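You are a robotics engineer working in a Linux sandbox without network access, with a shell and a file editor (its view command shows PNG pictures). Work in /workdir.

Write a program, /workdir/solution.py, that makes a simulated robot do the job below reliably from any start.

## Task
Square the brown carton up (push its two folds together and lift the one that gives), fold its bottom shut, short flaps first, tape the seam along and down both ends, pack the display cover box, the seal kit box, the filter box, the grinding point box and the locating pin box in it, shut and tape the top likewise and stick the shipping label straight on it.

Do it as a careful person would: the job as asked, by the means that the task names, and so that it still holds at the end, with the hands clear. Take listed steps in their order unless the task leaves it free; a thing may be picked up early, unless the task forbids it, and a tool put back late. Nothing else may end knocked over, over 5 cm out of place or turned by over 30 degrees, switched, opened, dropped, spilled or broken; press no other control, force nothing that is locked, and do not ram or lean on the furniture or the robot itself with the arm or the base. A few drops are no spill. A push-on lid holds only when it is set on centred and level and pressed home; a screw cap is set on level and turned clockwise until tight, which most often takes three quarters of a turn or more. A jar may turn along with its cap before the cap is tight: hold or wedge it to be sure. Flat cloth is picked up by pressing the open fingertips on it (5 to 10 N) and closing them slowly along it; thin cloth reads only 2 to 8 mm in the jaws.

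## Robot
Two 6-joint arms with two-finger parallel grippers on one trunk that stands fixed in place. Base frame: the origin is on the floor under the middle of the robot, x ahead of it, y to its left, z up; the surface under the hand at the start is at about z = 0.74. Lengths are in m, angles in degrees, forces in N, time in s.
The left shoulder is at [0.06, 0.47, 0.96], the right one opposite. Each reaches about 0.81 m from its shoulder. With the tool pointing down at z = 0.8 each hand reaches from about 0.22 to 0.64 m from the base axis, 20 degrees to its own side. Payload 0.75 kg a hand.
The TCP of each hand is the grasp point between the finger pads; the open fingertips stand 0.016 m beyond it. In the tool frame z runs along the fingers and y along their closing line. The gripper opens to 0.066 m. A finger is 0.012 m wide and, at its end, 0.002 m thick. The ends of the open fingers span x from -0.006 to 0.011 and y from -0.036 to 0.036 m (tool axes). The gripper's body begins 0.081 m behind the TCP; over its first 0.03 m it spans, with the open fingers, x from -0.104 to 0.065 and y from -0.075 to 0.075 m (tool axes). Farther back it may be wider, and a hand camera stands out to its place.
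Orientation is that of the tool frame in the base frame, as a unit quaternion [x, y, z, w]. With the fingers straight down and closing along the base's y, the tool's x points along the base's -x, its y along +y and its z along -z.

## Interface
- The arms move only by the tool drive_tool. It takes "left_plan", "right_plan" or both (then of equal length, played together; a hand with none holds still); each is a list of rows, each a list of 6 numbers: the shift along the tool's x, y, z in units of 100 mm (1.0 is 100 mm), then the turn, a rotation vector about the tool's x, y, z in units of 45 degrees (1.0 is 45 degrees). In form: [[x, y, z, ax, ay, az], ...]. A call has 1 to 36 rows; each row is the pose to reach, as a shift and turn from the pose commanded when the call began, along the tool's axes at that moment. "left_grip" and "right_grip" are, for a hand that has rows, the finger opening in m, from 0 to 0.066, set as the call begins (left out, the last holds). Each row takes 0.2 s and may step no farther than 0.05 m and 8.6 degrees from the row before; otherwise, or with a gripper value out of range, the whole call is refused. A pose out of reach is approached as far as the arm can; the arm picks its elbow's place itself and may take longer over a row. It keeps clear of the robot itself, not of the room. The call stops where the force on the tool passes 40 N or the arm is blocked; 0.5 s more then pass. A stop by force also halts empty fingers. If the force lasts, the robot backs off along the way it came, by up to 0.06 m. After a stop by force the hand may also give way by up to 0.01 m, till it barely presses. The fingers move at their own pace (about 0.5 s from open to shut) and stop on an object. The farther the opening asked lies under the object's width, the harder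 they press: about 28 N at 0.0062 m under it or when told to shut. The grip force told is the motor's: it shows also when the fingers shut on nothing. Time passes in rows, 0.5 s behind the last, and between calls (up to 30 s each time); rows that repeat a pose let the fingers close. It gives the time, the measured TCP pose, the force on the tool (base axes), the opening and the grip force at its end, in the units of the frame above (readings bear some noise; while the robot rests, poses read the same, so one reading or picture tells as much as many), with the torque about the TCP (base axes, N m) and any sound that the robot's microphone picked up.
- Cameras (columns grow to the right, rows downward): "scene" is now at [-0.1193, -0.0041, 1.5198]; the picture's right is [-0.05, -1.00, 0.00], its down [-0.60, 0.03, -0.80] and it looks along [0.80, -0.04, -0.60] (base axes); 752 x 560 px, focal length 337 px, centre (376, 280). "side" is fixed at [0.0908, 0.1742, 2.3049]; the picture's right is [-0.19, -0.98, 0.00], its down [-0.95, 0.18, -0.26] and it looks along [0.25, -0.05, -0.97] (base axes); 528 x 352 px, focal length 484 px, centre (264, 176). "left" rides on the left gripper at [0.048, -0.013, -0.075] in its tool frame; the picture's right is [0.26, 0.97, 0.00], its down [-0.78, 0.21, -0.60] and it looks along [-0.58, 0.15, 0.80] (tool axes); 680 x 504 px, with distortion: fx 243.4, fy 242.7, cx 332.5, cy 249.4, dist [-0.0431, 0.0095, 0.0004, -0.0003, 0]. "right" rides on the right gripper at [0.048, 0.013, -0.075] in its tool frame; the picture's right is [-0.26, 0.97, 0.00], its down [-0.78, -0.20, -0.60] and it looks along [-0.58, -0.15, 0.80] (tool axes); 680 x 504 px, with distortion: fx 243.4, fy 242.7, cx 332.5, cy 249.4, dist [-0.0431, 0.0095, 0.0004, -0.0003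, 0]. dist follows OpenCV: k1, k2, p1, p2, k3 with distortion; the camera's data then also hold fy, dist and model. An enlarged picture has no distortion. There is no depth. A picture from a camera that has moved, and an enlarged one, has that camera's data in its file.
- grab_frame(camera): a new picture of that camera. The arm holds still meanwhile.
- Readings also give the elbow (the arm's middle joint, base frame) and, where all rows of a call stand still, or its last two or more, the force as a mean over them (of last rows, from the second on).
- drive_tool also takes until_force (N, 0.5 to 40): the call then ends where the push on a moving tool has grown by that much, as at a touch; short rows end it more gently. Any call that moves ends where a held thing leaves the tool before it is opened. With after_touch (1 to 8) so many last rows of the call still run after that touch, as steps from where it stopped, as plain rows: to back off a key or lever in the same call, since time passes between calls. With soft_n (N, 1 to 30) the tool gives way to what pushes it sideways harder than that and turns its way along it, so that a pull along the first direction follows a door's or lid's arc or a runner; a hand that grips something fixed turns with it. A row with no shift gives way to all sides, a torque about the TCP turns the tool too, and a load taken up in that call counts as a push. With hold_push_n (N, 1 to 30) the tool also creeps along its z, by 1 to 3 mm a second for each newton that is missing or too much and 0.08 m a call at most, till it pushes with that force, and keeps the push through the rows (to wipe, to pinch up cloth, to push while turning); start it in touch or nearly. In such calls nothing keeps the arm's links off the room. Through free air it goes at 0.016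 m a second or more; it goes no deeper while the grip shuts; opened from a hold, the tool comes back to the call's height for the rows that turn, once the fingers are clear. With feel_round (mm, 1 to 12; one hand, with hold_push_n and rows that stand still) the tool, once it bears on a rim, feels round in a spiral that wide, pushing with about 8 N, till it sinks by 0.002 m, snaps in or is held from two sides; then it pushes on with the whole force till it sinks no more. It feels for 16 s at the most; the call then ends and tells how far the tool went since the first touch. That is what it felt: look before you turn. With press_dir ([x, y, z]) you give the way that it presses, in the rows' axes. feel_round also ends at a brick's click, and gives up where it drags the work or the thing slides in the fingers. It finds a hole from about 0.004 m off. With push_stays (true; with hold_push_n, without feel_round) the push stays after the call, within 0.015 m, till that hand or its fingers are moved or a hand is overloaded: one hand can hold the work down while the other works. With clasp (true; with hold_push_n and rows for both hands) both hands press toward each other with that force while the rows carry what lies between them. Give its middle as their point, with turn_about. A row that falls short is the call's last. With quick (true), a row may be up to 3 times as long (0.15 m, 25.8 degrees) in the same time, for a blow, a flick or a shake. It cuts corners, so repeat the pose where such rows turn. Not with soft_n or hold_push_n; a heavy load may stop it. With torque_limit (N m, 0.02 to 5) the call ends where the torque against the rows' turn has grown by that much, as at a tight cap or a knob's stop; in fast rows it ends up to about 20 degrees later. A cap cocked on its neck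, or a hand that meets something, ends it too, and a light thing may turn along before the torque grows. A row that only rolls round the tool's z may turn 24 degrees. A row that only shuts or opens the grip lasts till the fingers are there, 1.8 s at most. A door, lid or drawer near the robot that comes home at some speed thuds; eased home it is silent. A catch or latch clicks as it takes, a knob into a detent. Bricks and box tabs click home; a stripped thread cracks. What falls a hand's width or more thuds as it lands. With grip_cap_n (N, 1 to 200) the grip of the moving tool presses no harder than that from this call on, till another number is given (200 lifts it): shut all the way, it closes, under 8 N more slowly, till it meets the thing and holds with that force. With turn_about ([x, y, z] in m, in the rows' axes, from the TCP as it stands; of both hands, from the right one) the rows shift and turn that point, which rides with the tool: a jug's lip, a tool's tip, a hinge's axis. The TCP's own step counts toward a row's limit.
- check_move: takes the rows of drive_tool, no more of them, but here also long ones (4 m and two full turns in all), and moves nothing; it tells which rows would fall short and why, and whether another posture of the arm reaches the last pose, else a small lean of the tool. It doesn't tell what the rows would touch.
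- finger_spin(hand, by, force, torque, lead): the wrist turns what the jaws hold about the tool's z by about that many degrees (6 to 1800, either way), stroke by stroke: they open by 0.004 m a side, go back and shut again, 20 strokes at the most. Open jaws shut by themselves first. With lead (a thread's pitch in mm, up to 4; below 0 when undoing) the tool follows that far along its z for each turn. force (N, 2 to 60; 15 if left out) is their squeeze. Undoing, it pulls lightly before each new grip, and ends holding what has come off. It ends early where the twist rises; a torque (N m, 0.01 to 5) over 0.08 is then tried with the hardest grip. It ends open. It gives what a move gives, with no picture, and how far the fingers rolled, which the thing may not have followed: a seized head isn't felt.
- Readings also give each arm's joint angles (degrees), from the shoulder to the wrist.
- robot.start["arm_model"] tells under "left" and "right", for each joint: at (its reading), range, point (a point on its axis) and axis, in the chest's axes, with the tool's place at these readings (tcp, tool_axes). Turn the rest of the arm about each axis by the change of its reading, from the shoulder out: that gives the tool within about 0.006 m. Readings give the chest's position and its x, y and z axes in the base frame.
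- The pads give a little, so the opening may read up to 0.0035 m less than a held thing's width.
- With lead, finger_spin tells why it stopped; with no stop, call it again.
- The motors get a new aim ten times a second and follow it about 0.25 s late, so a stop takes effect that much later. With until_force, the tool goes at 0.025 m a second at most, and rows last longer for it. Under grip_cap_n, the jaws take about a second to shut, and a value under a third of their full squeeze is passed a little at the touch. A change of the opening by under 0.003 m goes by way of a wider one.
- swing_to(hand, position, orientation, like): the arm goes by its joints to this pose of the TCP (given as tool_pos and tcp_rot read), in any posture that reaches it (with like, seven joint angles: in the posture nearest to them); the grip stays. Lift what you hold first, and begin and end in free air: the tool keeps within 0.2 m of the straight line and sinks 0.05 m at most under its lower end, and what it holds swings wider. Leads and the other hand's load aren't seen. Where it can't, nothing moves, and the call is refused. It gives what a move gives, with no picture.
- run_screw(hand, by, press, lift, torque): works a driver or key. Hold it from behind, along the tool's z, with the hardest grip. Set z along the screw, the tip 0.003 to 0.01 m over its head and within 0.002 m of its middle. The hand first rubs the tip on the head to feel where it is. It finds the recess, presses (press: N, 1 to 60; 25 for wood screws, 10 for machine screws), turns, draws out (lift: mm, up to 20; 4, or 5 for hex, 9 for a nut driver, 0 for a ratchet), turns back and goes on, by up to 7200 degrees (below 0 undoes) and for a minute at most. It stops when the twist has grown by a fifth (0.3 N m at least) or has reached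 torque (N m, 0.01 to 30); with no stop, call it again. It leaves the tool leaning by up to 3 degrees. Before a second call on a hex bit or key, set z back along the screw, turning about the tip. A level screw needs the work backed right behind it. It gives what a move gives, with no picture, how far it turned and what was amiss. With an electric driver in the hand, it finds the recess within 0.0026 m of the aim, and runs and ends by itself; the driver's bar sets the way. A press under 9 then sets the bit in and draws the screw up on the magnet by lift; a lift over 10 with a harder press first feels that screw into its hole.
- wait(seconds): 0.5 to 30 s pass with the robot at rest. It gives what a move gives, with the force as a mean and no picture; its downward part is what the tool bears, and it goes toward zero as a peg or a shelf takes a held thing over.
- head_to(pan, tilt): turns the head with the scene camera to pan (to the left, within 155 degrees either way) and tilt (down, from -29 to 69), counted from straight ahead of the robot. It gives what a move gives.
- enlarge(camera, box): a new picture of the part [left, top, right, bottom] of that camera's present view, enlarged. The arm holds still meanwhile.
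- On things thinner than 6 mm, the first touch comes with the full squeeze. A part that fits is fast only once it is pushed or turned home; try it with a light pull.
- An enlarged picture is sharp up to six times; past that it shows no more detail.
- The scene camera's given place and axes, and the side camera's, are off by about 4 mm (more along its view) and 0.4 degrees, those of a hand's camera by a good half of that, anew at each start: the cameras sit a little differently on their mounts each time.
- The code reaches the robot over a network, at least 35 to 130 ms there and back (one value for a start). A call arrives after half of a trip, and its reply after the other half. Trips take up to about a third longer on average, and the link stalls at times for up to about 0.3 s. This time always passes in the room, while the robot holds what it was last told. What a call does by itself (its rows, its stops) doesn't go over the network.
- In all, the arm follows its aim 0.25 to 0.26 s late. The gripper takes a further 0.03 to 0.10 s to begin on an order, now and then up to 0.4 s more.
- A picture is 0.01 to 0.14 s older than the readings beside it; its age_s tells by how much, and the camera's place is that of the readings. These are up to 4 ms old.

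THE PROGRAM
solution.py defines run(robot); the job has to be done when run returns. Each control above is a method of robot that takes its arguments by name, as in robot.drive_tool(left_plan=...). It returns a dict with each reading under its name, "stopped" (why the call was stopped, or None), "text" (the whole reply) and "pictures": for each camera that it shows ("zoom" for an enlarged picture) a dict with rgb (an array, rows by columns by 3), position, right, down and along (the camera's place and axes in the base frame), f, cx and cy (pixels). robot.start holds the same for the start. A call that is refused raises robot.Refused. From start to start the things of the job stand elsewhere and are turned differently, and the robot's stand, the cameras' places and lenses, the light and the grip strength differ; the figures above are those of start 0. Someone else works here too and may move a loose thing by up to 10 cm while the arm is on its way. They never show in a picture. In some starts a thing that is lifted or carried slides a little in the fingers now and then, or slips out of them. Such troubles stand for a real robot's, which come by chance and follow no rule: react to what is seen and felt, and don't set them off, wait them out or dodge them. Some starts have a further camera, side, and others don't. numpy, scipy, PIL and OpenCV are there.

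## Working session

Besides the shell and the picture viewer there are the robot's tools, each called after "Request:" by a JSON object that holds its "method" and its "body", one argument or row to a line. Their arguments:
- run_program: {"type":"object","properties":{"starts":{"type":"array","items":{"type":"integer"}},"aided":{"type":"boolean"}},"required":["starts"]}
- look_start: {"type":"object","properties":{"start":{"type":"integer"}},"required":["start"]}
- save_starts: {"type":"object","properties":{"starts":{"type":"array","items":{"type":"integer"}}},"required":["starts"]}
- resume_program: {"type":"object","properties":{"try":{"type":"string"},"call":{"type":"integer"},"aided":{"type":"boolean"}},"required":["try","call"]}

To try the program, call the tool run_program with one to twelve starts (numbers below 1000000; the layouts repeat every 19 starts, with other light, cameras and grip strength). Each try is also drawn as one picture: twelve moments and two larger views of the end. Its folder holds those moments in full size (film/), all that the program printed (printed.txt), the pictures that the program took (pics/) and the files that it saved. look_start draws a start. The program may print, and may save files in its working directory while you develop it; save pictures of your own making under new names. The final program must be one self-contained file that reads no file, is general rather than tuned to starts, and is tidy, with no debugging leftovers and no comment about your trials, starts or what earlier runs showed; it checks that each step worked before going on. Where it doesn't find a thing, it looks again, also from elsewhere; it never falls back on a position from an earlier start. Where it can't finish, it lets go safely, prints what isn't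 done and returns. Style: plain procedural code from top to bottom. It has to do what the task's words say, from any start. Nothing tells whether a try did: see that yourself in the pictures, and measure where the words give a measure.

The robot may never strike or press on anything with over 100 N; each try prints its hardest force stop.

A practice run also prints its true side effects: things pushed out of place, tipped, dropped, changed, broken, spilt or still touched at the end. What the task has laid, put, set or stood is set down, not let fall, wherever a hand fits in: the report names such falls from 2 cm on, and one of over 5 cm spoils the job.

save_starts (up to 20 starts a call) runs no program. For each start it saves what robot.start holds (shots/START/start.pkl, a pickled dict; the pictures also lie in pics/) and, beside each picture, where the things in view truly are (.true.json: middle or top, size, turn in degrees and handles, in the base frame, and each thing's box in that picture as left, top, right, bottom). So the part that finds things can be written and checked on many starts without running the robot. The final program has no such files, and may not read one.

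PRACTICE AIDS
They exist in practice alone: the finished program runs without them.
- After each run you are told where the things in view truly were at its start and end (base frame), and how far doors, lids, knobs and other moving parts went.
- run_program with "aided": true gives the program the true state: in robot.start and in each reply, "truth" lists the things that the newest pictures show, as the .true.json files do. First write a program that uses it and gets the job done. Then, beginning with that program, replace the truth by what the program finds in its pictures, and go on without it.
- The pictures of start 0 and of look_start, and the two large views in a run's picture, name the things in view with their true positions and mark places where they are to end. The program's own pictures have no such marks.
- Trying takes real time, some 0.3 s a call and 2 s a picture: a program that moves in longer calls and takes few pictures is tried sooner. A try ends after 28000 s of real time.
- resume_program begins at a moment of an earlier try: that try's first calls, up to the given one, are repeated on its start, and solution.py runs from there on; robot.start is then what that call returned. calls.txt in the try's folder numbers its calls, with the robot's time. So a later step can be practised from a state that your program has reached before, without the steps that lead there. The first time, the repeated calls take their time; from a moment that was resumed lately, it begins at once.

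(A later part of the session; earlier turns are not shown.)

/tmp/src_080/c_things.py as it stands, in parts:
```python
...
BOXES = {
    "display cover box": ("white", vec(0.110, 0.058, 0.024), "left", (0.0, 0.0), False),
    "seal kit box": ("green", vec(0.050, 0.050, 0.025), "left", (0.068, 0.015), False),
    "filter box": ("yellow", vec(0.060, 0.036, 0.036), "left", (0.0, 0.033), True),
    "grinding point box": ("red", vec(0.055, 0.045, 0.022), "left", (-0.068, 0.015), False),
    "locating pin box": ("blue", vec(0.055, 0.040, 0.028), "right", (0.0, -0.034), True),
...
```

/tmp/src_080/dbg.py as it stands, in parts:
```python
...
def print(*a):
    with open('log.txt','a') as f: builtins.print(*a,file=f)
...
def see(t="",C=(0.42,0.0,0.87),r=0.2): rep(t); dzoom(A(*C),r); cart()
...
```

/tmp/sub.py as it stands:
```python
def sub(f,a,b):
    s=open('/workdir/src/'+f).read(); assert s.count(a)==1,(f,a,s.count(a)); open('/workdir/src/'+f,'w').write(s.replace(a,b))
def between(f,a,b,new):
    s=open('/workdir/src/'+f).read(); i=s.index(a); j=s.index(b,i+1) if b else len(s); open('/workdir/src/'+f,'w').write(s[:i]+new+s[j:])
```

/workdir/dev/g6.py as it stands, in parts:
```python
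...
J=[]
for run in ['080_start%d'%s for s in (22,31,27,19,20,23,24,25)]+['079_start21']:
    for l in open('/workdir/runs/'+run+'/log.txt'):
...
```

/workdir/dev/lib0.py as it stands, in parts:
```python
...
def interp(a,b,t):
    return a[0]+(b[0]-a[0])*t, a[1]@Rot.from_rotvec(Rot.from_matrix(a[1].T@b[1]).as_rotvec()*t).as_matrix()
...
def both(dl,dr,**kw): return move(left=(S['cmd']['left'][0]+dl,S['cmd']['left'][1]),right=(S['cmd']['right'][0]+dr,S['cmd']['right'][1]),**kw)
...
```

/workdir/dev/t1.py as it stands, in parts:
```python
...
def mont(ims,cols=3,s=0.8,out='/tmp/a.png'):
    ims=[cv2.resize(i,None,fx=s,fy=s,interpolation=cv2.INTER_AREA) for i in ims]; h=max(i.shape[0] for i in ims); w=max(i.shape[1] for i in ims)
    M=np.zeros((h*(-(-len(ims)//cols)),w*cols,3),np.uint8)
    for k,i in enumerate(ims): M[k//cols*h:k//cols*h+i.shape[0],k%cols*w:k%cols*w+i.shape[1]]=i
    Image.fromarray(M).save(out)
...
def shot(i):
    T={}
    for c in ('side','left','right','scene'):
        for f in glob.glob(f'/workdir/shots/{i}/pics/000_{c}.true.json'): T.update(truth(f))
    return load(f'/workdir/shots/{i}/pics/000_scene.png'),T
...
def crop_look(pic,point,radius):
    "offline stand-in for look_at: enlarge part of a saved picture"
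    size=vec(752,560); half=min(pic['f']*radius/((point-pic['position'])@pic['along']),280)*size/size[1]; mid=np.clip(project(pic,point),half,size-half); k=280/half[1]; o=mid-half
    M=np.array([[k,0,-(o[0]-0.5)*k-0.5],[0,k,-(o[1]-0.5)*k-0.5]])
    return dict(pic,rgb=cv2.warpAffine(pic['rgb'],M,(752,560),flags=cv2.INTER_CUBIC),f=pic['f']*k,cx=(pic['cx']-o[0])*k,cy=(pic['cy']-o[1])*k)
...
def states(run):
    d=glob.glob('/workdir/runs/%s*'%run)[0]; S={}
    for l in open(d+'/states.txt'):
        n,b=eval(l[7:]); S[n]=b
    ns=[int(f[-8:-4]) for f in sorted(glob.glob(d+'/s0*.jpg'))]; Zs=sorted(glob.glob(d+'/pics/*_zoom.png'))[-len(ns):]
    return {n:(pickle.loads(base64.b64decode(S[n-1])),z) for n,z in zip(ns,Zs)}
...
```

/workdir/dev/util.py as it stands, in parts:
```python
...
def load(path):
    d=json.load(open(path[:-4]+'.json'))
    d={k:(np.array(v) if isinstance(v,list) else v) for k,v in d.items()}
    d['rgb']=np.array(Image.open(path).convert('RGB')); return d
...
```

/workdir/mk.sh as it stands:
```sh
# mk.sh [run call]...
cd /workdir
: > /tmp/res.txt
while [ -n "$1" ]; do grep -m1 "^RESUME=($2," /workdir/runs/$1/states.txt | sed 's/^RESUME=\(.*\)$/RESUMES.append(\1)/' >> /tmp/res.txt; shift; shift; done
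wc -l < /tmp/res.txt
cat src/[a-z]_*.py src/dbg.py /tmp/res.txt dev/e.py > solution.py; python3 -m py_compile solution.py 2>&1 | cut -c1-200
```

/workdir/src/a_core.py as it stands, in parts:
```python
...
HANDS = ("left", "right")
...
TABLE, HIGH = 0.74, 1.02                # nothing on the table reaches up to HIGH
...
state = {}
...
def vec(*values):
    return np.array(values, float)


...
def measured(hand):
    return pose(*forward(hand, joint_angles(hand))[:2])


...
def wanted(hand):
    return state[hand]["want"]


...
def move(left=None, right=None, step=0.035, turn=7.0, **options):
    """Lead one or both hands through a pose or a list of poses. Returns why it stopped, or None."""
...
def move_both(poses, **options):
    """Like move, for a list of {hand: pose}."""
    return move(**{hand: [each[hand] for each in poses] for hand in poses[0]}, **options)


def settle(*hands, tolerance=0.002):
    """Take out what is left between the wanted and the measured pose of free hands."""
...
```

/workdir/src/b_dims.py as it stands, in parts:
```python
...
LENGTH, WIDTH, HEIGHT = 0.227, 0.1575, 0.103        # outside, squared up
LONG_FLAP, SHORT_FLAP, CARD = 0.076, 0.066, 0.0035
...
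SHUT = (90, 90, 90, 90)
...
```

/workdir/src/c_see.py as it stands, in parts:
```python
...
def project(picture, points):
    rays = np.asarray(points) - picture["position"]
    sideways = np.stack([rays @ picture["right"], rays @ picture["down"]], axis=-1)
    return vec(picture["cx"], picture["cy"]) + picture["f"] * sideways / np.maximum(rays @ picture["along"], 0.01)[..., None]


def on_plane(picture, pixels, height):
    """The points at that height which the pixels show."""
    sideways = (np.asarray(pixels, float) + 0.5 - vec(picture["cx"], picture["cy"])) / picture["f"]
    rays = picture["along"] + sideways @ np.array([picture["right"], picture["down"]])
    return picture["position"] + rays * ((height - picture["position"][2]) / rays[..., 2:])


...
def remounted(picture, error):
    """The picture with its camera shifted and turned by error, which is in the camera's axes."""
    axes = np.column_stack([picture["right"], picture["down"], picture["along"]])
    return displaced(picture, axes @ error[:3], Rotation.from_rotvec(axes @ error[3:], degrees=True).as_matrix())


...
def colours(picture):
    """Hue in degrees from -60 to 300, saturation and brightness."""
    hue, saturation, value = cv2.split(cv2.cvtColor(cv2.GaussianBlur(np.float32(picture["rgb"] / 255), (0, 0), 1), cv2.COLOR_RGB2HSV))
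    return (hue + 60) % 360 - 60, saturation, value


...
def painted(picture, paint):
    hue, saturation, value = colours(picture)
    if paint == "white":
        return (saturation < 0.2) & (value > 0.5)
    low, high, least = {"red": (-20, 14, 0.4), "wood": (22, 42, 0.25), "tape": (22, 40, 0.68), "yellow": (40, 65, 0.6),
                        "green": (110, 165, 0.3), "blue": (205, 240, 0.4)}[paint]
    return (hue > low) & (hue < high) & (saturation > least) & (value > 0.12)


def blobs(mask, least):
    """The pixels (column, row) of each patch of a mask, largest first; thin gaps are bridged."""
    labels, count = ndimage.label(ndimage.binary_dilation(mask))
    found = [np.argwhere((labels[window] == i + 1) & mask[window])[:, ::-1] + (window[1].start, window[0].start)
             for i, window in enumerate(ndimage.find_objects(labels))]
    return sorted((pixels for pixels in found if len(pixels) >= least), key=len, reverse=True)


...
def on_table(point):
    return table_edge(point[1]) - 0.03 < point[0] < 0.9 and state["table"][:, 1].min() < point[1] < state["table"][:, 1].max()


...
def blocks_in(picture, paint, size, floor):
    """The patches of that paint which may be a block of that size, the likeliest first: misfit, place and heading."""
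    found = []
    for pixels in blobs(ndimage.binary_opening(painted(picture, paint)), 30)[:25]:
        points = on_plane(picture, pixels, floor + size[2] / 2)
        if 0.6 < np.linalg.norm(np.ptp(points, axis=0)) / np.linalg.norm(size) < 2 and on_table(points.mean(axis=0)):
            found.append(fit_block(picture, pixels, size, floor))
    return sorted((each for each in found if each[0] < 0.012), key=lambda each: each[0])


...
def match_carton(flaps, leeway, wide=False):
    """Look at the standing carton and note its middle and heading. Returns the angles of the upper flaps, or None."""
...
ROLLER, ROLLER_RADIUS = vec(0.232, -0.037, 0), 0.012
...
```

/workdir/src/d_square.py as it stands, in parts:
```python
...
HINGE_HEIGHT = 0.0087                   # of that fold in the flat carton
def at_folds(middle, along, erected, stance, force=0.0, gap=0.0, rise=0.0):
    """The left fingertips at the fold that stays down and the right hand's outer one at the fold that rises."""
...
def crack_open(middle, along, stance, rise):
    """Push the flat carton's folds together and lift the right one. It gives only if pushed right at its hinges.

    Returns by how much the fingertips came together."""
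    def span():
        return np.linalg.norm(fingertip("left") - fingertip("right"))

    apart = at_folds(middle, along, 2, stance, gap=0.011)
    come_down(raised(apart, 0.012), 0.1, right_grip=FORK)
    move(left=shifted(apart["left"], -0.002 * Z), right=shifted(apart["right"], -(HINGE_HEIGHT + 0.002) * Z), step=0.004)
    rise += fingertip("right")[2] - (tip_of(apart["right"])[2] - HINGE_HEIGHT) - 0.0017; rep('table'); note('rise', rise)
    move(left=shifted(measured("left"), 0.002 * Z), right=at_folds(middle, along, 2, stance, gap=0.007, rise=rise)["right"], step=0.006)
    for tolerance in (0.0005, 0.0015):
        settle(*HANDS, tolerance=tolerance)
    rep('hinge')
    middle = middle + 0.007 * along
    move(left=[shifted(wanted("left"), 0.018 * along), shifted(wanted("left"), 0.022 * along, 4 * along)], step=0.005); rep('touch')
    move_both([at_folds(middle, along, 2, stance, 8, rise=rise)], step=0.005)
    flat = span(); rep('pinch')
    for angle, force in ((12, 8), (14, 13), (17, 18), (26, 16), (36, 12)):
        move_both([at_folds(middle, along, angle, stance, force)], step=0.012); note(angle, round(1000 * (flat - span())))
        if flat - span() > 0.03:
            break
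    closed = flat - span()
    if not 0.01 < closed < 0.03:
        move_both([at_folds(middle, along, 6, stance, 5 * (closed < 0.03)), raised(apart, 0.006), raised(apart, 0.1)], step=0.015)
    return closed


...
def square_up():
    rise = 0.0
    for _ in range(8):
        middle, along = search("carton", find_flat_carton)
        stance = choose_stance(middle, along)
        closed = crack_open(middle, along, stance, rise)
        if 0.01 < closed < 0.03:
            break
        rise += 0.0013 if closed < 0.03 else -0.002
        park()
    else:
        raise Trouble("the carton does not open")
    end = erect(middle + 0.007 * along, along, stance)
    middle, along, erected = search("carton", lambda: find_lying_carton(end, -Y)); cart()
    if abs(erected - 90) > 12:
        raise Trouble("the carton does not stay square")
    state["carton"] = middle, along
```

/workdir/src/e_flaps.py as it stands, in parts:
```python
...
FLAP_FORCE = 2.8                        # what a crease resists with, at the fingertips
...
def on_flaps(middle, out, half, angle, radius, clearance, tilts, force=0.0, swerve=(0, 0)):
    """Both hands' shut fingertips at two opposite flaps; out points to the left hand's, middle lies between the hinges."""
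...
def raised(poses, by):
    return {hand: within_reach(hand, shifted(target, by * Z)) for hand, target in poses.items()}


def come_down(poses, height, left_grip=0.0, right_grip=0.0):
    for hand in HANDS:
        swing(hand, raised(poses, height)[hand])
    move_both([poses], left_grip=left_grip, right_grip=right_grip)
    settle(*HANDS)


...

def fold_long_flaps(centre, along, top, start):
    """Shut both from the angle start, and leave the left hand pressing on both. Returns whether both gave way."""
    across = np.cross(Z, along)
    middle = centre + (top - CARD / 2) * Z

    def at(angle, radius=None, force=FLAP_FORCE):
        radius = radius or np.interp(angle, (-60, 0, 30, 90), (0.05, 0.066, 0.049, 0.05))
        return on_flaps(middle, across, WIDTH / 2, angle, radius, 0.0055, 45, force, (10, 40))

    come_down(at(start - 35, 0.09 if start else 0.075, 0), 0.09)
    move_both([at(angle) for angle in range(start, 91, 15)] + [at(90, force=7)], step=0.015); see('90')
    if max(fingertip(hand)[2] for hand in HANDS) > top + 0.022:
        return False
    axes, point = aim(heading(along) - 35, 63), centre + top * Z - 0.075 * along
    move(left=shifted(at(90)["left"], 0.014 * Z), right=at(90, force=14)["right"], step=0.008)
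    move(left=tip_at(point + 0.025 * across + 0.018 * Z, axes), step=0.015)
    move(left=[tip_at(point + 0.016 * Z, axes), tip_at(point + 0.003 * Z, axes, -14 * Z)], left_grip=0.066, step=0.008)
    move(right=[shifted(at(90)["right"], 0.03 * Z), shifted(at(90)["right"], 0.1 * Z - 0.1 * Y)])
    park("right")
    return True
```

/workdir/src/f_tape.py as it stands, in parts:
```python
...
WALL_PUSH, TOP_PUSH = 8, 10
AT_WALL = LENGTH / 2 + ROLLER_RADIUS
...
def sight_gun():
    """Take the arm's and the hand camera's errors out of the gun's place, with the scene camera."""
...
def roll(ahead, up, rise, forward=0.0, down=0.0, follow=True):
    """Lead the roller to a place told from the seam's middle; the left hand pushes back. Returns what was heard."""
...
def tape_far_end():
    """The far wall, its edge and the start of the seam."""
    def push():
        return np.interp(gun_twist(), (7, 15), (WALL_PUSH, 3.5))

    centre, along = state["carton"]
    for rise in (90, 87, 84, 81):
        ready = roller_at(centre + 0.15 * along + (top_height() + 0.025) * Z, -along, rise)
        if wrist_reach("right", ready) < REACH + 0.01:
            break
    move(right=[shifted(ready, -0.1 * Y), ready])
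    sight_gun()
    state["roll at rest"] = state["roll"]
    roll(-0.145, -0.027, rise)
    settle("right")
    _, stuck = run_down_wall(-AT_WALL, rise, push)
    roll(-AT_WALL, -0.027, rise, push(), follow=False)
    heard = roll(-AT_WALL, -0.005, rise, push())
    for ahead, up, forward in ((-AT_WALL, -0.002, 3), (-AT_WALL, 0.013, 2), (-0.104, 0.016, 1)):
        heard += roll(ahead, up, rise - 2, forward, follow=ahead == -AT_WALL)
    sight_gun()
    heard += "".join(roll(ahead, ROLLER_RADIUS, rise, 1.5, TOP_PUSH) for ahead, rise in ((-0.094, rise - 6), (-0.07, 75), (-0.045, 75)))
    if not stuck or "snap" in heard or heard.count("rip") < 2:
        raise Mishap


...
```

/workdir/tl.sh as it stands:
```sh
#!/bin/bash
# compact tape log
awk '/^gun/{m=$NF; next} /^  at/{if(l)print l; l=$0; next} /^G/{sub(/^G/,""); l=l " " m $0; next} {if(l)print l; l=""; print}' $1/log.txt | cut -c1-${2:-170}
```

View /tmp/a.png

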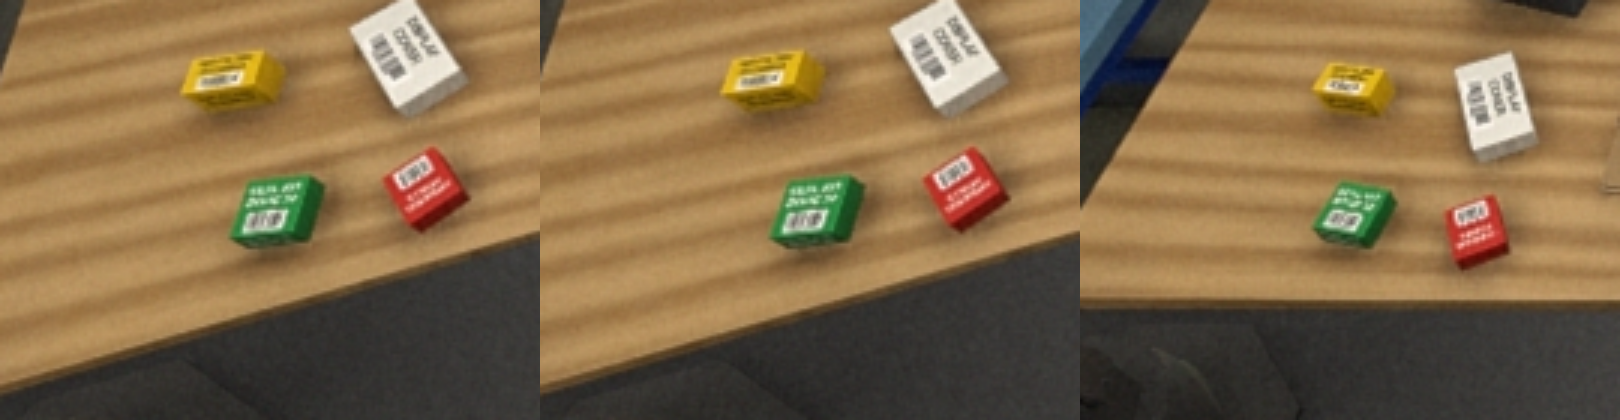

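```bash
cd /workdir; cat > /tmp/t.py <<'EOF'
exec(open('/workdir/dev/t1.py').read())
d='/workdir/runs/082_start10'; l=open(d+'/states.txt').read().split('\n')[-2]; state.update(pickle.loads(base64.b64decode(eval(l[7:])[1])))
print(state['table'])
p=remounted(load(d+'/pics/070_scene.png'),state['camera error'])
for px in blobs(ndimage.binary_opening(painted(p,'green')),30):
    P=on_plane(p,px,0.752); print(len(px),P.mean(0),np.ptp(P,axis=0),on_table(P.mean(0)))
m=ndimage.binary_opening(painted(p,'wood'),iterations=3); im=p['rgb'].copy(); b=blobs(m,1)[0]; im[b[:,1],b[:,0],2]=255; mont([im],1,1)
EOF
python3 /tmp/t.py; for r in 082_start7 082_start11 080_start19 080_start24 080_start22 080_start31 080_start27; do echo $r; ./tl.sh runs/$r 200 | grep " s -1[456]" | sed 's/| tw[-0-9]* dr[0-9]*//g' | cut -c1-130; done
```

```text
[[ 0.2189 -0.7075]
 [ 0.5999 -0.7077]
 [ 0.6005  0.7122]
 [ 0.2195  0.7123]]
10068 [ 0.5167 -0.941   0.752 ] [0.7192 0.5974 0.    ] False
160 [0.3134 0.4225 0.752 ] [0.0535 0.0437 0.    ] True
80 [ 0.9225 -1.0403  0.752 ] [0.0414 0.0865 0.    ] False
64 [ 0.5232 -1.2065  0.752 ] [0.0432 0.0371 0.    ] False
082_start7
 0.39 h -155 -1 22 r85 y-1 n-3 | -152 -11 25 r85 y-2 n-4  0.43 s -165 -9 22 r82 y-3 n-5 | -152 -11 26 r85 y-2 n-4 
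 0.36 h -155 -0 19 r85 y-1 n-4 | -152 -8 23 r85 y-4 n-4  0.4 s -166 -9 19 r82 y-3 n-5 | -154 -9 23 r85 y-5 n-4 
 0.38 h -154 1 21 r88 y-1 n-4 | -152 -7 25 r88 y-4 n-4  0.42 s -167 -9 20 r84 y-3 n-5 | -152 -7 25 r88 y-4 n-4 
 0.38 h -155 1 23 r88 y-1 n-4 | -152 -7 27 r88 y-3 n-4  0.39 s -165 -9 22 r85 y-2 n-5 | -152 -7 27 r88 y-3 n-4 
 0.39 h -156 -10 21 r88 y-0 n-6 | -153 -16 26 r88 y-5 n-6  0.4 s -165 -19 20 r84 y-3 n-7 | -154 -16 26 r88 y-5 n-6 
082_start11
 0.4 h -155 -6 21 r85 y-1 n-4 | -151 -18 25 r86 y-0 n-5  0.47 s -155 -7 22 r85 y-1 n-4 | -151 -18 25 r86 y-0 n-5 
 0.39 h -154 -8 24 r88 y-1 n-4 | -150 -20 28 r89 y-1 n-5  0.44 s -153 -10 26 r88 y-1 n-4 | -151 -20 28 r89 y-1 n-5 
080_start19
 0.27 h -155 -5 23 r84 y-3 n-4 | -150 -5 27 r86 y-3 n-4  0.44 s -159 -11 26 r83 y-2 n-5 | -150 -7 27 r86 y-1 n-4 
 0.27 h -154 -0 21 r87 y-2 n-3 | -150 -4 25 r89 y-1 n-4  0.43 s -162 -8 22 r85 y-2 n-5 | -150 -4 25 r89 y-1 n-4 
080_start24
 0.26 h -152 6 27 r88 y-2 n-2 | -137 -6 31 r92 y2 n-4  0.46 s -144 -5 30 r90 y2 n-4 | -139 -8 31 r92 y4 n-4 
 0.25 h -154 2 25 r88 y-2 n-2 | -136 -12 31 r92 y2 n-5  0.42 s -144 -11 29 r91 y2 n-5 | -137 -14 31 r92 y5 n-5 
 0.31 h -144 -0 25 r90 y-1 n-2 | -135 -1 27 r93 y-1 n-2  0.44 s -142 -3 26 r91 y-0 n-2 | -135 -1 27 r93 y-1 n-2 
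080_start22
 0.31 h -151 -14 24 r83 y-2 n-6 | -152 -17 29 r83 y-1 n-6  0.42 s -161 -16 26 r81 y-5 n-6 | -152 -17 29 r83 y-1 n-6 
 0.32 h -146 2 26 r81 y-1 n-1 | -129 1 33 r86 y-1 n-1  0.44 s -146 0 28 r81 y-0 n-2 | -132 1 33 r85 y-1 n-1 
 0.2 h -149 -11 29 r80 y-3 n-6 | -126 -3 40 r87 y-4 n-5  0.44 s -153 -8 30 r79 y-5 n-6 | -126 -3 40 r88 y-4 n-5 
 0.29 h -144 1 25 r82 y-0 n-2 | -135 -2 27 r84 y2 n-2  0.43 s -145 -1 26 r81 y-0 n-2 | -138 -2 27 r84 y1 n-2 
080_start31
 0.29 h -151 2 22 r89 y-2 n-2 | -139 -4 25 r92 y2 n-3  0.47 s -145 -3 25 r91 y2 n-4 | -139 -4 25 r92 y2 n-3 
 0.28 h -154 -5 23 r87 y-3 n-4 | -143 -7 26 r91 y-2 n-4  0.46 s -153 -5 24 r88 y-2 n-4 | -144 -7 26 r90 y-2 n-4 
 0.27 h -146 -1 25 r87 y-0 n-2 | -133 7 29 r90 y-7 n-1  0.45 s -144 4 26 r88 y-4 n-2 | -133 7 29 r90 y-7 n-1 
 0.15 h -146 1 26 r90 y-0 n-2 | -73 -21 44 r113 y9 n-2  0.09 s -146 1 26 r90 y-0 n-2 | -73 -21 45 r112 y9 n-2 
080_start27
 0.3 h -155 -8 25 r85 y-3 n-4 | -153 -12 29 r87 y-4 n-5  0.5 s -153 -15 26 r85 y-2 n-5 | -153 -12 30 r87 y-4 n-5 
```

View /tmp/a.png

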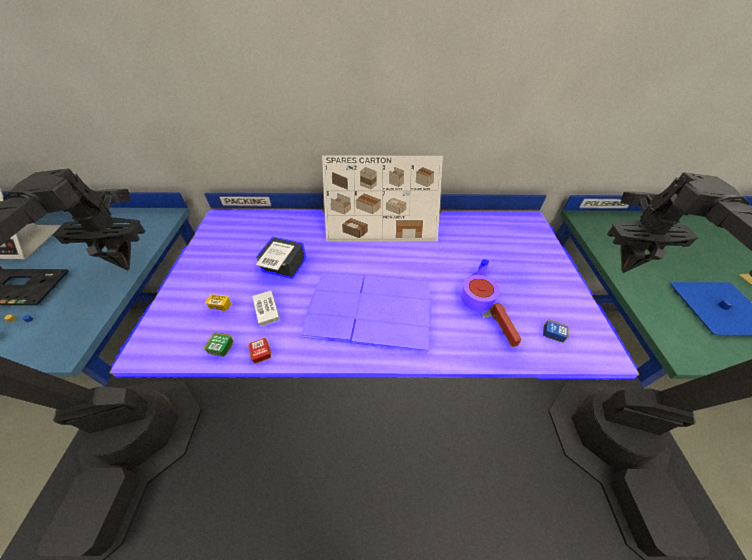

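```bash
cd /workdir; for r in runs/08[02]_start* runs/079_start*; do awk -v r=$r '/^table r/{gsub(/[][]/," "); t=$6} /^hinge r/{gsub(/[][]/," "); h=$6} /^pinch r/{gsub(/[][]/," "); if(o)printf "%s; ",o; printf "h%.0f p%.0f ",1000*(h-t),1000*($6-t)} /^[123][0-9] -?[0-9]+$/{o=$1":"$2} END{print o, " ", r}' $r/log.txt; done; ls shots; cat > /tmp/t.py <<'EOF'
exec(open('/workdir/dev/t1.py').read())
import os
R={}
for i in sorted(map(int,os.listdir('/workdir/shots'))):
    p,T=shot(i); h,s,v=colours(p)
    for n,(paint,size,*_) in BOXES.items():
        if n not in T or paint=='white': continue
        c=vec(*T[n]['centre']); u=project(p,c).astype(int); w=(slice(max(u[1]-7,0),u[1]+8),slice(max(u[0]-7,0),u[0]+8))
        m=(s[w]>0.45)&((abs(h[w]-33)>9)|(s[w]>0.7))
        if m.sum()>30: R.setdefault(paint,[]).append((np.median(h[w][m]),np.median(s[w][m]),np.median(v[w][m])))
    u=project(p,vec(0.45,-0.15,0.74)).astype(int); R.setdefault('wood',[]).append((np.median(h[u[1]-5:u[1]+5,u[0]-5:u[0]+5]),np.median(s[u[1]-5:u[1]+5,u[0]-5:u[0]+5]),np.median(v[u[1]-5:u[1]+5,u[0]-5:u[0]+5])))
for k,x in R.items(): print(k,len(x),np.percentile(x,[0,10,50,90,100],axis=0).T.round(2).tolist())
EOF
python3 /tmp/t.py
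```

```text
h6 p9 36:15   runs/080_start19
h10 p11 12:51; h6 p7 36:19   runs/080_start20
h6 p6 36:-2; h6 p6 36:-2; h12 p14 14:33; h3 p5 36:13   runs/080_start22
h7 p7 36:16   runs/080_start23
h9 p9 36:16   runs/080_start24
h7 p7 36:15   runs/080_start25
h8 p9 36:17   runs/080_start27
h7 p10 36:16   runs/080_start31
   runs/082_start10
h9 p10 14:37; h6 p7 36:48; h3 p3 36:0; h5 p6 36:-1; h4 p6 36:-1; h6 p7 36:15   runs/082_start11
h7 p8 36:16   runs/082_start7
h8 p9 36:17   runs/082_start9
h7 p8 36:16   runs/079_start21
h8 p10 36:15   runs/079_start22
   runs/079_start27
h9 p9 36:15   runs/079_start31
0
1
10
11
12
13
14
15
16
17
18
2
3
4
5
6
7
8
9
green 18 [[121.38, 126.81, 130.68, 135.23, 138.65], [0.52, 0.54, 0.56, 0.6, 0.62], [0.29, 0.36, 0.46, 0.55, 0.58]]
yellow 19 [[42.52, 43.78, 45.77, 48.36, 50.46], [0.63, 0.69, 0.79, 0.85, 0.86], [0.52, 0.66, 0.72, 0.81, 0.83]]
red 19 [[1.66, 2.42, 3.8, 5.2, 5.72], [0.6, 0.62, 0.64, 0.69, 0.71], [0.58, 0.64, 0.74, 0.83, 0.9]]
blue 16 [[219.38, 219.82, 220.59, 221.81, 222.02], [0.53, 0.58, 0.63, 0.67, 0.68], [0.45, 0.57, 0.7, 0.82, 0.86]]
wood 19 [[29.75, 31.41, 34.24, 35.15, 35.32], [0.37, 0.4, 0.42, 0.48, 0.49], [0.58, 0.62, 0.69, 0.76, 0.87]]
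```

```bash
cd /workdir; python3 - <<'EOF'
exec(open('/tmp/sub.py').read())
sub('c_see.py','"green": (110, 165, 0.3), "blue": (205, 240, 0.4)','"green": (80, 170, 0.22), "blue": (200, 245, 0.33)')
sub('c_see.py','''blobs(ndimage.binary_opening(painted(picture, paint)), 30)[:25]:''','''blobs(ndimage.binary_opening(ndimage.binary_closing(painted(picture, paint))), 30)[:25]:''')
sub('c_see.py','if 0.6 < np.linalg.norm(np.ptp','if 0.5 < np.linalg.norm(np.ptp')
sub('c_see.py','if each[0] < 0.012)','if each[0] < 0.016)')
sub('d_square.py','- HINGE_HEIGHT) - 0.0017;','- HINGE_HEIGHT) - 0.0013;')
sub('d_square.py','''    for tolerance in (0.0005, 0.0015):
        settle(*HANDS, tolerance=tolerance)
''','''    for _ in range(5):
        settle(*HANDS, tolerance=0.0005)
        if abs(measured("right")[0][2] - wanted("right")[0][2]) < 0.0008:
            break
''')
sub('d_square.py','''    Returns by how much the fingertips came together."""''','''    Returns 0 if it gave, else by how much higher to try next."""''')
sub('d_square.py','''    if not 0.01 < closed < 0.03:
        move_both([at_folds(middle, along, 6, stance, 5 * (closed < 0.03)), raised(apart, 0.006), raised(apart, 0.1)], step=0.015)
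    return closed
''','''    if 0.01 < closed < 0.03:
        return 0
    move_both([at_folds(middle, along, 6, stance, 5 * (closed < 0.03)), raised(apart, 0.006), raised(apart, 0.1)], step=0.015)
    return -0.0018 if closed > 0.03 and angle < 20 else 0.0011
''')
sub('d_square.py','''        closed = crack_open(middle, along, stance, rise)
        if 0.01 < closed < 0.03:
            break
        rise += 0.0013 if closed < 0.03 else -0.002
''','''        higher = crack_open(middle, along, stance, rise)
        if not higher:
            break
        rise += higher
''')
# long flaps, one after the other while the carton is empty
between('e_flaps.py','def fold_long_flaps','    if max(fingertip','''def fold_long_flaps(centre, along, top, start):
    """Shut both from the angle start, and leave the left hand pressing on both. Returns whether both gave way.

    The empty carton would slide away, so then one hand holds it while the other folds."""
    across = np.cross(Z, along)
    middle = centre + (top - CARD / 2) * Z

    def at(angle, radius=None, force=FLAP_FORCE):
        radius = radius or np.interp(angle, (-60, 0, 30, 90), (0.05, 0.066, 0.049, 0.05))
        return on_flaps(middle, across, WIDTH / 2, angle, radius, 0.0055, 45, force, (10, 40))

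    folding = [at(angle) for angle in range(start, 91, 15)] + [at(90, force=8)]
    if start:
        come_down(at(start - 35, 0.09, 0), 0.09)
        move_both(folding, step=0.015)
    else:
        come_down({"left": at(-90, 0.035, 0)["left"], "right": at(-35, 0.075, 0)["right"]}, 0.09)
        move(left=at(-90, 0.005, 0)["left"], step=0.015)
        move(right=[poses["right"] for poses in folding], step=0.015); see('right')
        move(left=[poses["left"] for poses in [at(-90, 0.025, 0), at(-20, 0.07, 0)] + folding], step=0.015)
    see('90')
''')
sub('f_tape.py','''    for ahead, up, forward in ((-AT_WALL, -0.002, 3), (-AT_WALL, 0.013, 2), (-0.104, 0.016, 1)):
        heard += roll(ahead, up, rise - 2, forward, follow=ahead == -AT_WALL)
    sight_gun()
    heard += "".join(roll(ahead, ROLLER_RADIUS, rise, 1.5, TOP_PUSH) for ahead, rise in ((-0.094, rise - 6), (-0.07, 75), (-0.045, 75)))''',
'''    heard += roll(-AT_WALL, -0.002, rise - 2, 3) + roll(-AT_WALL, 0.013, rise - 2, 2)
    match_carton(SHUT, 2)
    heard += roll(-0.095, 0.016, rise - 2, 1.5, follow=False)
    sight_gun()
    heard += "".join(roll(ahead, ROLLER_RADIUS, rise, 2, TOP_PUSH) for ahead, rise in ((-0.09, rise - 6), (-0.07, 75), (-0.045, 75)))''')
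EOF
cat > dev/reg.py <<'EOF'
exec(open('/workdir/dev/t1.py').read())
import multiprocessing as mp; cv2.setNumThreads(1)
def job(a):
    global look_at
    if isinstance(a,int): p,T=shot(a); state['table']=np.array([[0.1,-0.75],[0.6,-0.75],[0.6,0.75],[0.1,0.75]])
    else:
        d='/workdir/runs/'+a; l=open(d+'/states.txt').read().split('\n')[-2]; state.update(pickle.loads(base64.b64decode(eval(l[7:])[1])))
        fs=sorted(glob.glob(d+'/pics/*_scene.png')); p=remounted(load(fs[3 if len(fs)>3 else -1]),state['camera error']); _,T=shot(int(a.split('start')[1])%19)
    look_at=lambda c,r: crop_look(p,c,r); o=[]
    for n in BOXES:
        if n not in T: continue
        c=blocks_in(p,*BOXES[n][:2],TABLE); e=[np.hypot(*(x[1][:2]-T[n]['centre'][:2])) for x in c]
        o.append('%s:%s'%(BOXES[n][0],[(k,int(1000*c[k][0]),int(1000*e[k])) for k in range(len(c)) if e[k]<0.035] or 'NONE'))
    return str(a)+' '+' '.join(o).replace(', ',',')
with mp.Pool(2) as P:
    for l in P.imap(job,['082_start10','082_start7','082_start9','082_start11']+['080_start%d'%s for s in (19,20,22,23,24,25,27,31)]+list(range(19))): print(l,flush=True)
EOF
python3 dev/reg.py
```

```text
082_start10 white:[(1,5,14)] green:[(0,4,5)] yellow:[(0,1,6)] red:[(1,4,5)] blue:[(0,6,3)]
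082_start7 white:[(0,4,14)] green:[(0,3,8)] yellow:[(0,2,11)] red:[(1,3,8)] blue:[(0,5,5)]
082_start9 white:[(0,5,10)] green:[(0,2,0)] yellow:[(0,2,1)] red:[(1,3,0)] blue:[(0,4,3)]
082_start11 white:[(0,5,5)] green:[(0,2,4)] yellow:[(0,3,4)] red:[(1,4,3)] blue:[(0,4,9)]
080_start19 white:[(0,4,17)] green:[(0,4,9)] yellow:[(0,3,13)] red:[(1,3,8)] blue:[(0,4,11)]
080_start20 white:[(0,1,4)] green:[(0,4,6)] yellow:[(0,1,5)] red:[(1,3,4)] blue:[(0,4,5)]
080_start22 white:[(0,3,14)] green:[(0,3,10)] yellow:[(0,4,8)] red:[(1,6,11)] blue:[(1,7,5)]
080_start23 white:[(0,2,5)] green:[(0,2,3)] yellow:[(0,2,4)] red:[(1,4,2)] blue:[(0,5,11)]
080_start24 white:[(1,4,14)] green:[(0,2,9)] yellow:[(0,1,9)] red:[(1,4,12)] blue:[(0,5,1)]
080_start25 white:[(0,3,8)] green:[(0,4,7)] yellow:[(0,3,10)] red:[(1,3,6)] blue:[(1,7,5)]
080_start27 white:[(0,2,5)] green:[(0,3,5)] yellow:[(0,7,10)] red:[(1,5,6)] blue:[(0,6,8)]
080_start31 white:[(0,2,9)] green:[(0,3,10)] yellow:[(0,4,7)] red:[(1,4,8)] blue:[(0,4,7)]
0 white:[(0,2,10)] green:[(0,2,7)] yellow:[(0,2,6)] red:[(1,3,8)] blue:[(0,3,10)]
1 white:[(1,6,15)] green:[(0,4,2)] yellow:[(0,2,6)] red:[(0,3,3)] blue:[(2,15,4)]
2 white:[(0,2,15)] green:[(0,2,19)] yellow:[(0,6,20)] red:[(1,4,16)] blue:[(0,4,14)]
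3 white:[(0,2,19)] green:[(0,2,18)] yellow:[(0,2,17)] red:[(1,5,18)] blue:[(0,6,14)]
4 white:[(0,0,7)] green:[(0,1,9)] yellow:[(0,1,7)] red:[(0,2,8)] blue:[(0,3,5)]
5 white:[(1,6,4)] green:[(0,3,7)] yellow:[(0,2,6)] red:[(1,3,10)] blue:[(0,5,4)]
6 white:[(0,1,9)] green:[(0,3,9)] yellow:[(0,2,11)] red:[(1,3,10)] blue:[(1,6,4)]
7 white:[(0,3,10)] green:[(0,4,8)] yellow:[(0,2,8)] red:[(0,3,8)] blue:[(0,5,3)]
8 white:[(0,5,4)] green:[(0,2,5)] yellow:[(0,1,5)] red:[(0,3,5)] blue:[(0,5,9)]
9 white:[(0,5,13)] green:[(0,3,1)] yellow:[(0,2,2)] red:[(1,3,2)] blue:[(0,3,8)]
10 white:[(1,6,11)] green:[(0,3,3)] yellow:[(0,2,3)] red:[(1,4,2)] blue:[(0,7,7)]
11 white:[(0,5,11)] green:[(0,2,10)] yellow:[(0,3,6)] red:[(1,4,9)] blue:[(0,4,7)]
12 white:[(0,3,11)] green:[(0,3,9)] yellow:[(0,3,10)] red:[(1,5,10)] blue:[(0,5,3)]
13 white:[(0,1,8)] green:[(0,2,8)] yellow:[(0,4,4)] red:[(1,3,7)] blue:[(0,3,9)]
14 white:[(0,2,7)] green:[(0,2,5)] yellow:[(0,7,6)] red:[(0,4,8)] blue:NONE
15 white:[(0,1,8)] green:[(0,3,7)] yellow:[(0,2,6)] red:[(1,3,6)] blue:[(0,4,9)]
16 white:[(0,4,18)] green:[(0,3,15)] yellow:[(0,2,15)] red:[(0,2,13)] blue:[(0,4,3)]
17 white:[(0,4,5)] green:[(0,2,1)] yellow:[(0,11,5)] red:[(1,2,0)] blue:NONE
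18 white:[(0,2,9)] green:[(0,3,8)] yellow:[(0,7,10)] red:[(0,4,3)] blue:NONE
```

```bash
cd /workdir; for r in runs/082_* runs/080_*; do echo $r $(stat -c %y $r/pics/000_scene.png | cut -c12-19) $(stat -c %y $r/log.txt | cut -c12-19) $(stat -c %y $r/film.png | cut -c12-19) $(tail -1 $r/calls.txt); done; ./mk.sh
```

```text
runs/082_start10 00:00:00 23:52:25 00:00:00 75 70.6 s swing_to
runs/082_start11 00:00:00 00:13:30 00:00:00 592 826.3 s enlarge
runs/082_start7 00:00:00 00:18:02 00:00:00 607 836.8 s swing_to
runs/082_start9 00:00:00 23:58:01 00:00:00 205 291.3 s swing_to
runs/080_start19 00:00:00 21:24:19 00:00:00 473 636.5 s drive_tool
runs/080_start20 00:00:00 22:03:02 00:00:00 809 1065.8 s swing_to
runs/080_start22 00:00:00 21:18:12 00:00:00 405 490.7 s swing_to
runs/080_start23 00:00:00 21:16:19 00:00:00 376 415.5 s swing_to
runs/080_start24 00:00:00 21:28:13 00:00:00 502 699.1 s drive_tool
runs/080_start25 00:00:00 21:10:20 00:00:00 273 356.9 s swing_to
runs/080_start27 00:00:00 21:12:20 00:00:00 319 425.5 s swing_to
runs/080_start31 00:00:00 21:19:30 00:00:00 377 493.0 s swing_to
0
```

```bash
cd /workdir; for s in 22 31 27 19 20 23 24 25; do r=runs/080_start$s; echo $s $(ls $r/s0*.jpg | awk 'NR%25==1' | xargs stat -c "%y %n" | sed 's/^[-0-9]* \([0-9:]*\).*s0*\([0-9]*\).jpg/\2@\1/' | tr '\n' ' '); done
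```

```text
22 55@20:55:39 216@21:05:37 267@21:08:49 323@21:12:36 375@21:16:03
31 55@20:55:41 168@21:03:57 223@21:07:58 274@21:11:23 327@21:15:42
27 55@20:56:32 170@21:04:12 243@21:09:26
19 55@20:56:28 170@21:04:09 250@21:09:42 392@21:17:48 449@21:22:01
20 55@20:55:39 179@21:04:12 235@21:08:27 286@21:12:09 339@21:16:29 395@21:21:07 501@21:30:54 620@21:40:38 674@21:46:19 728@21:53:22 780@21:59:19
23 55@20:56:31 167@21:03:53 222@21:07:34 275@21:10:24 328@21:13:33
24 55@20:56:37 167@21:04:13 240@21:09:37 383@21:18:12 436@21:22:03 499@21:27:56
25 55@20:55:39 161@21:03:29 212@21:06:49 262@21:09:49
```

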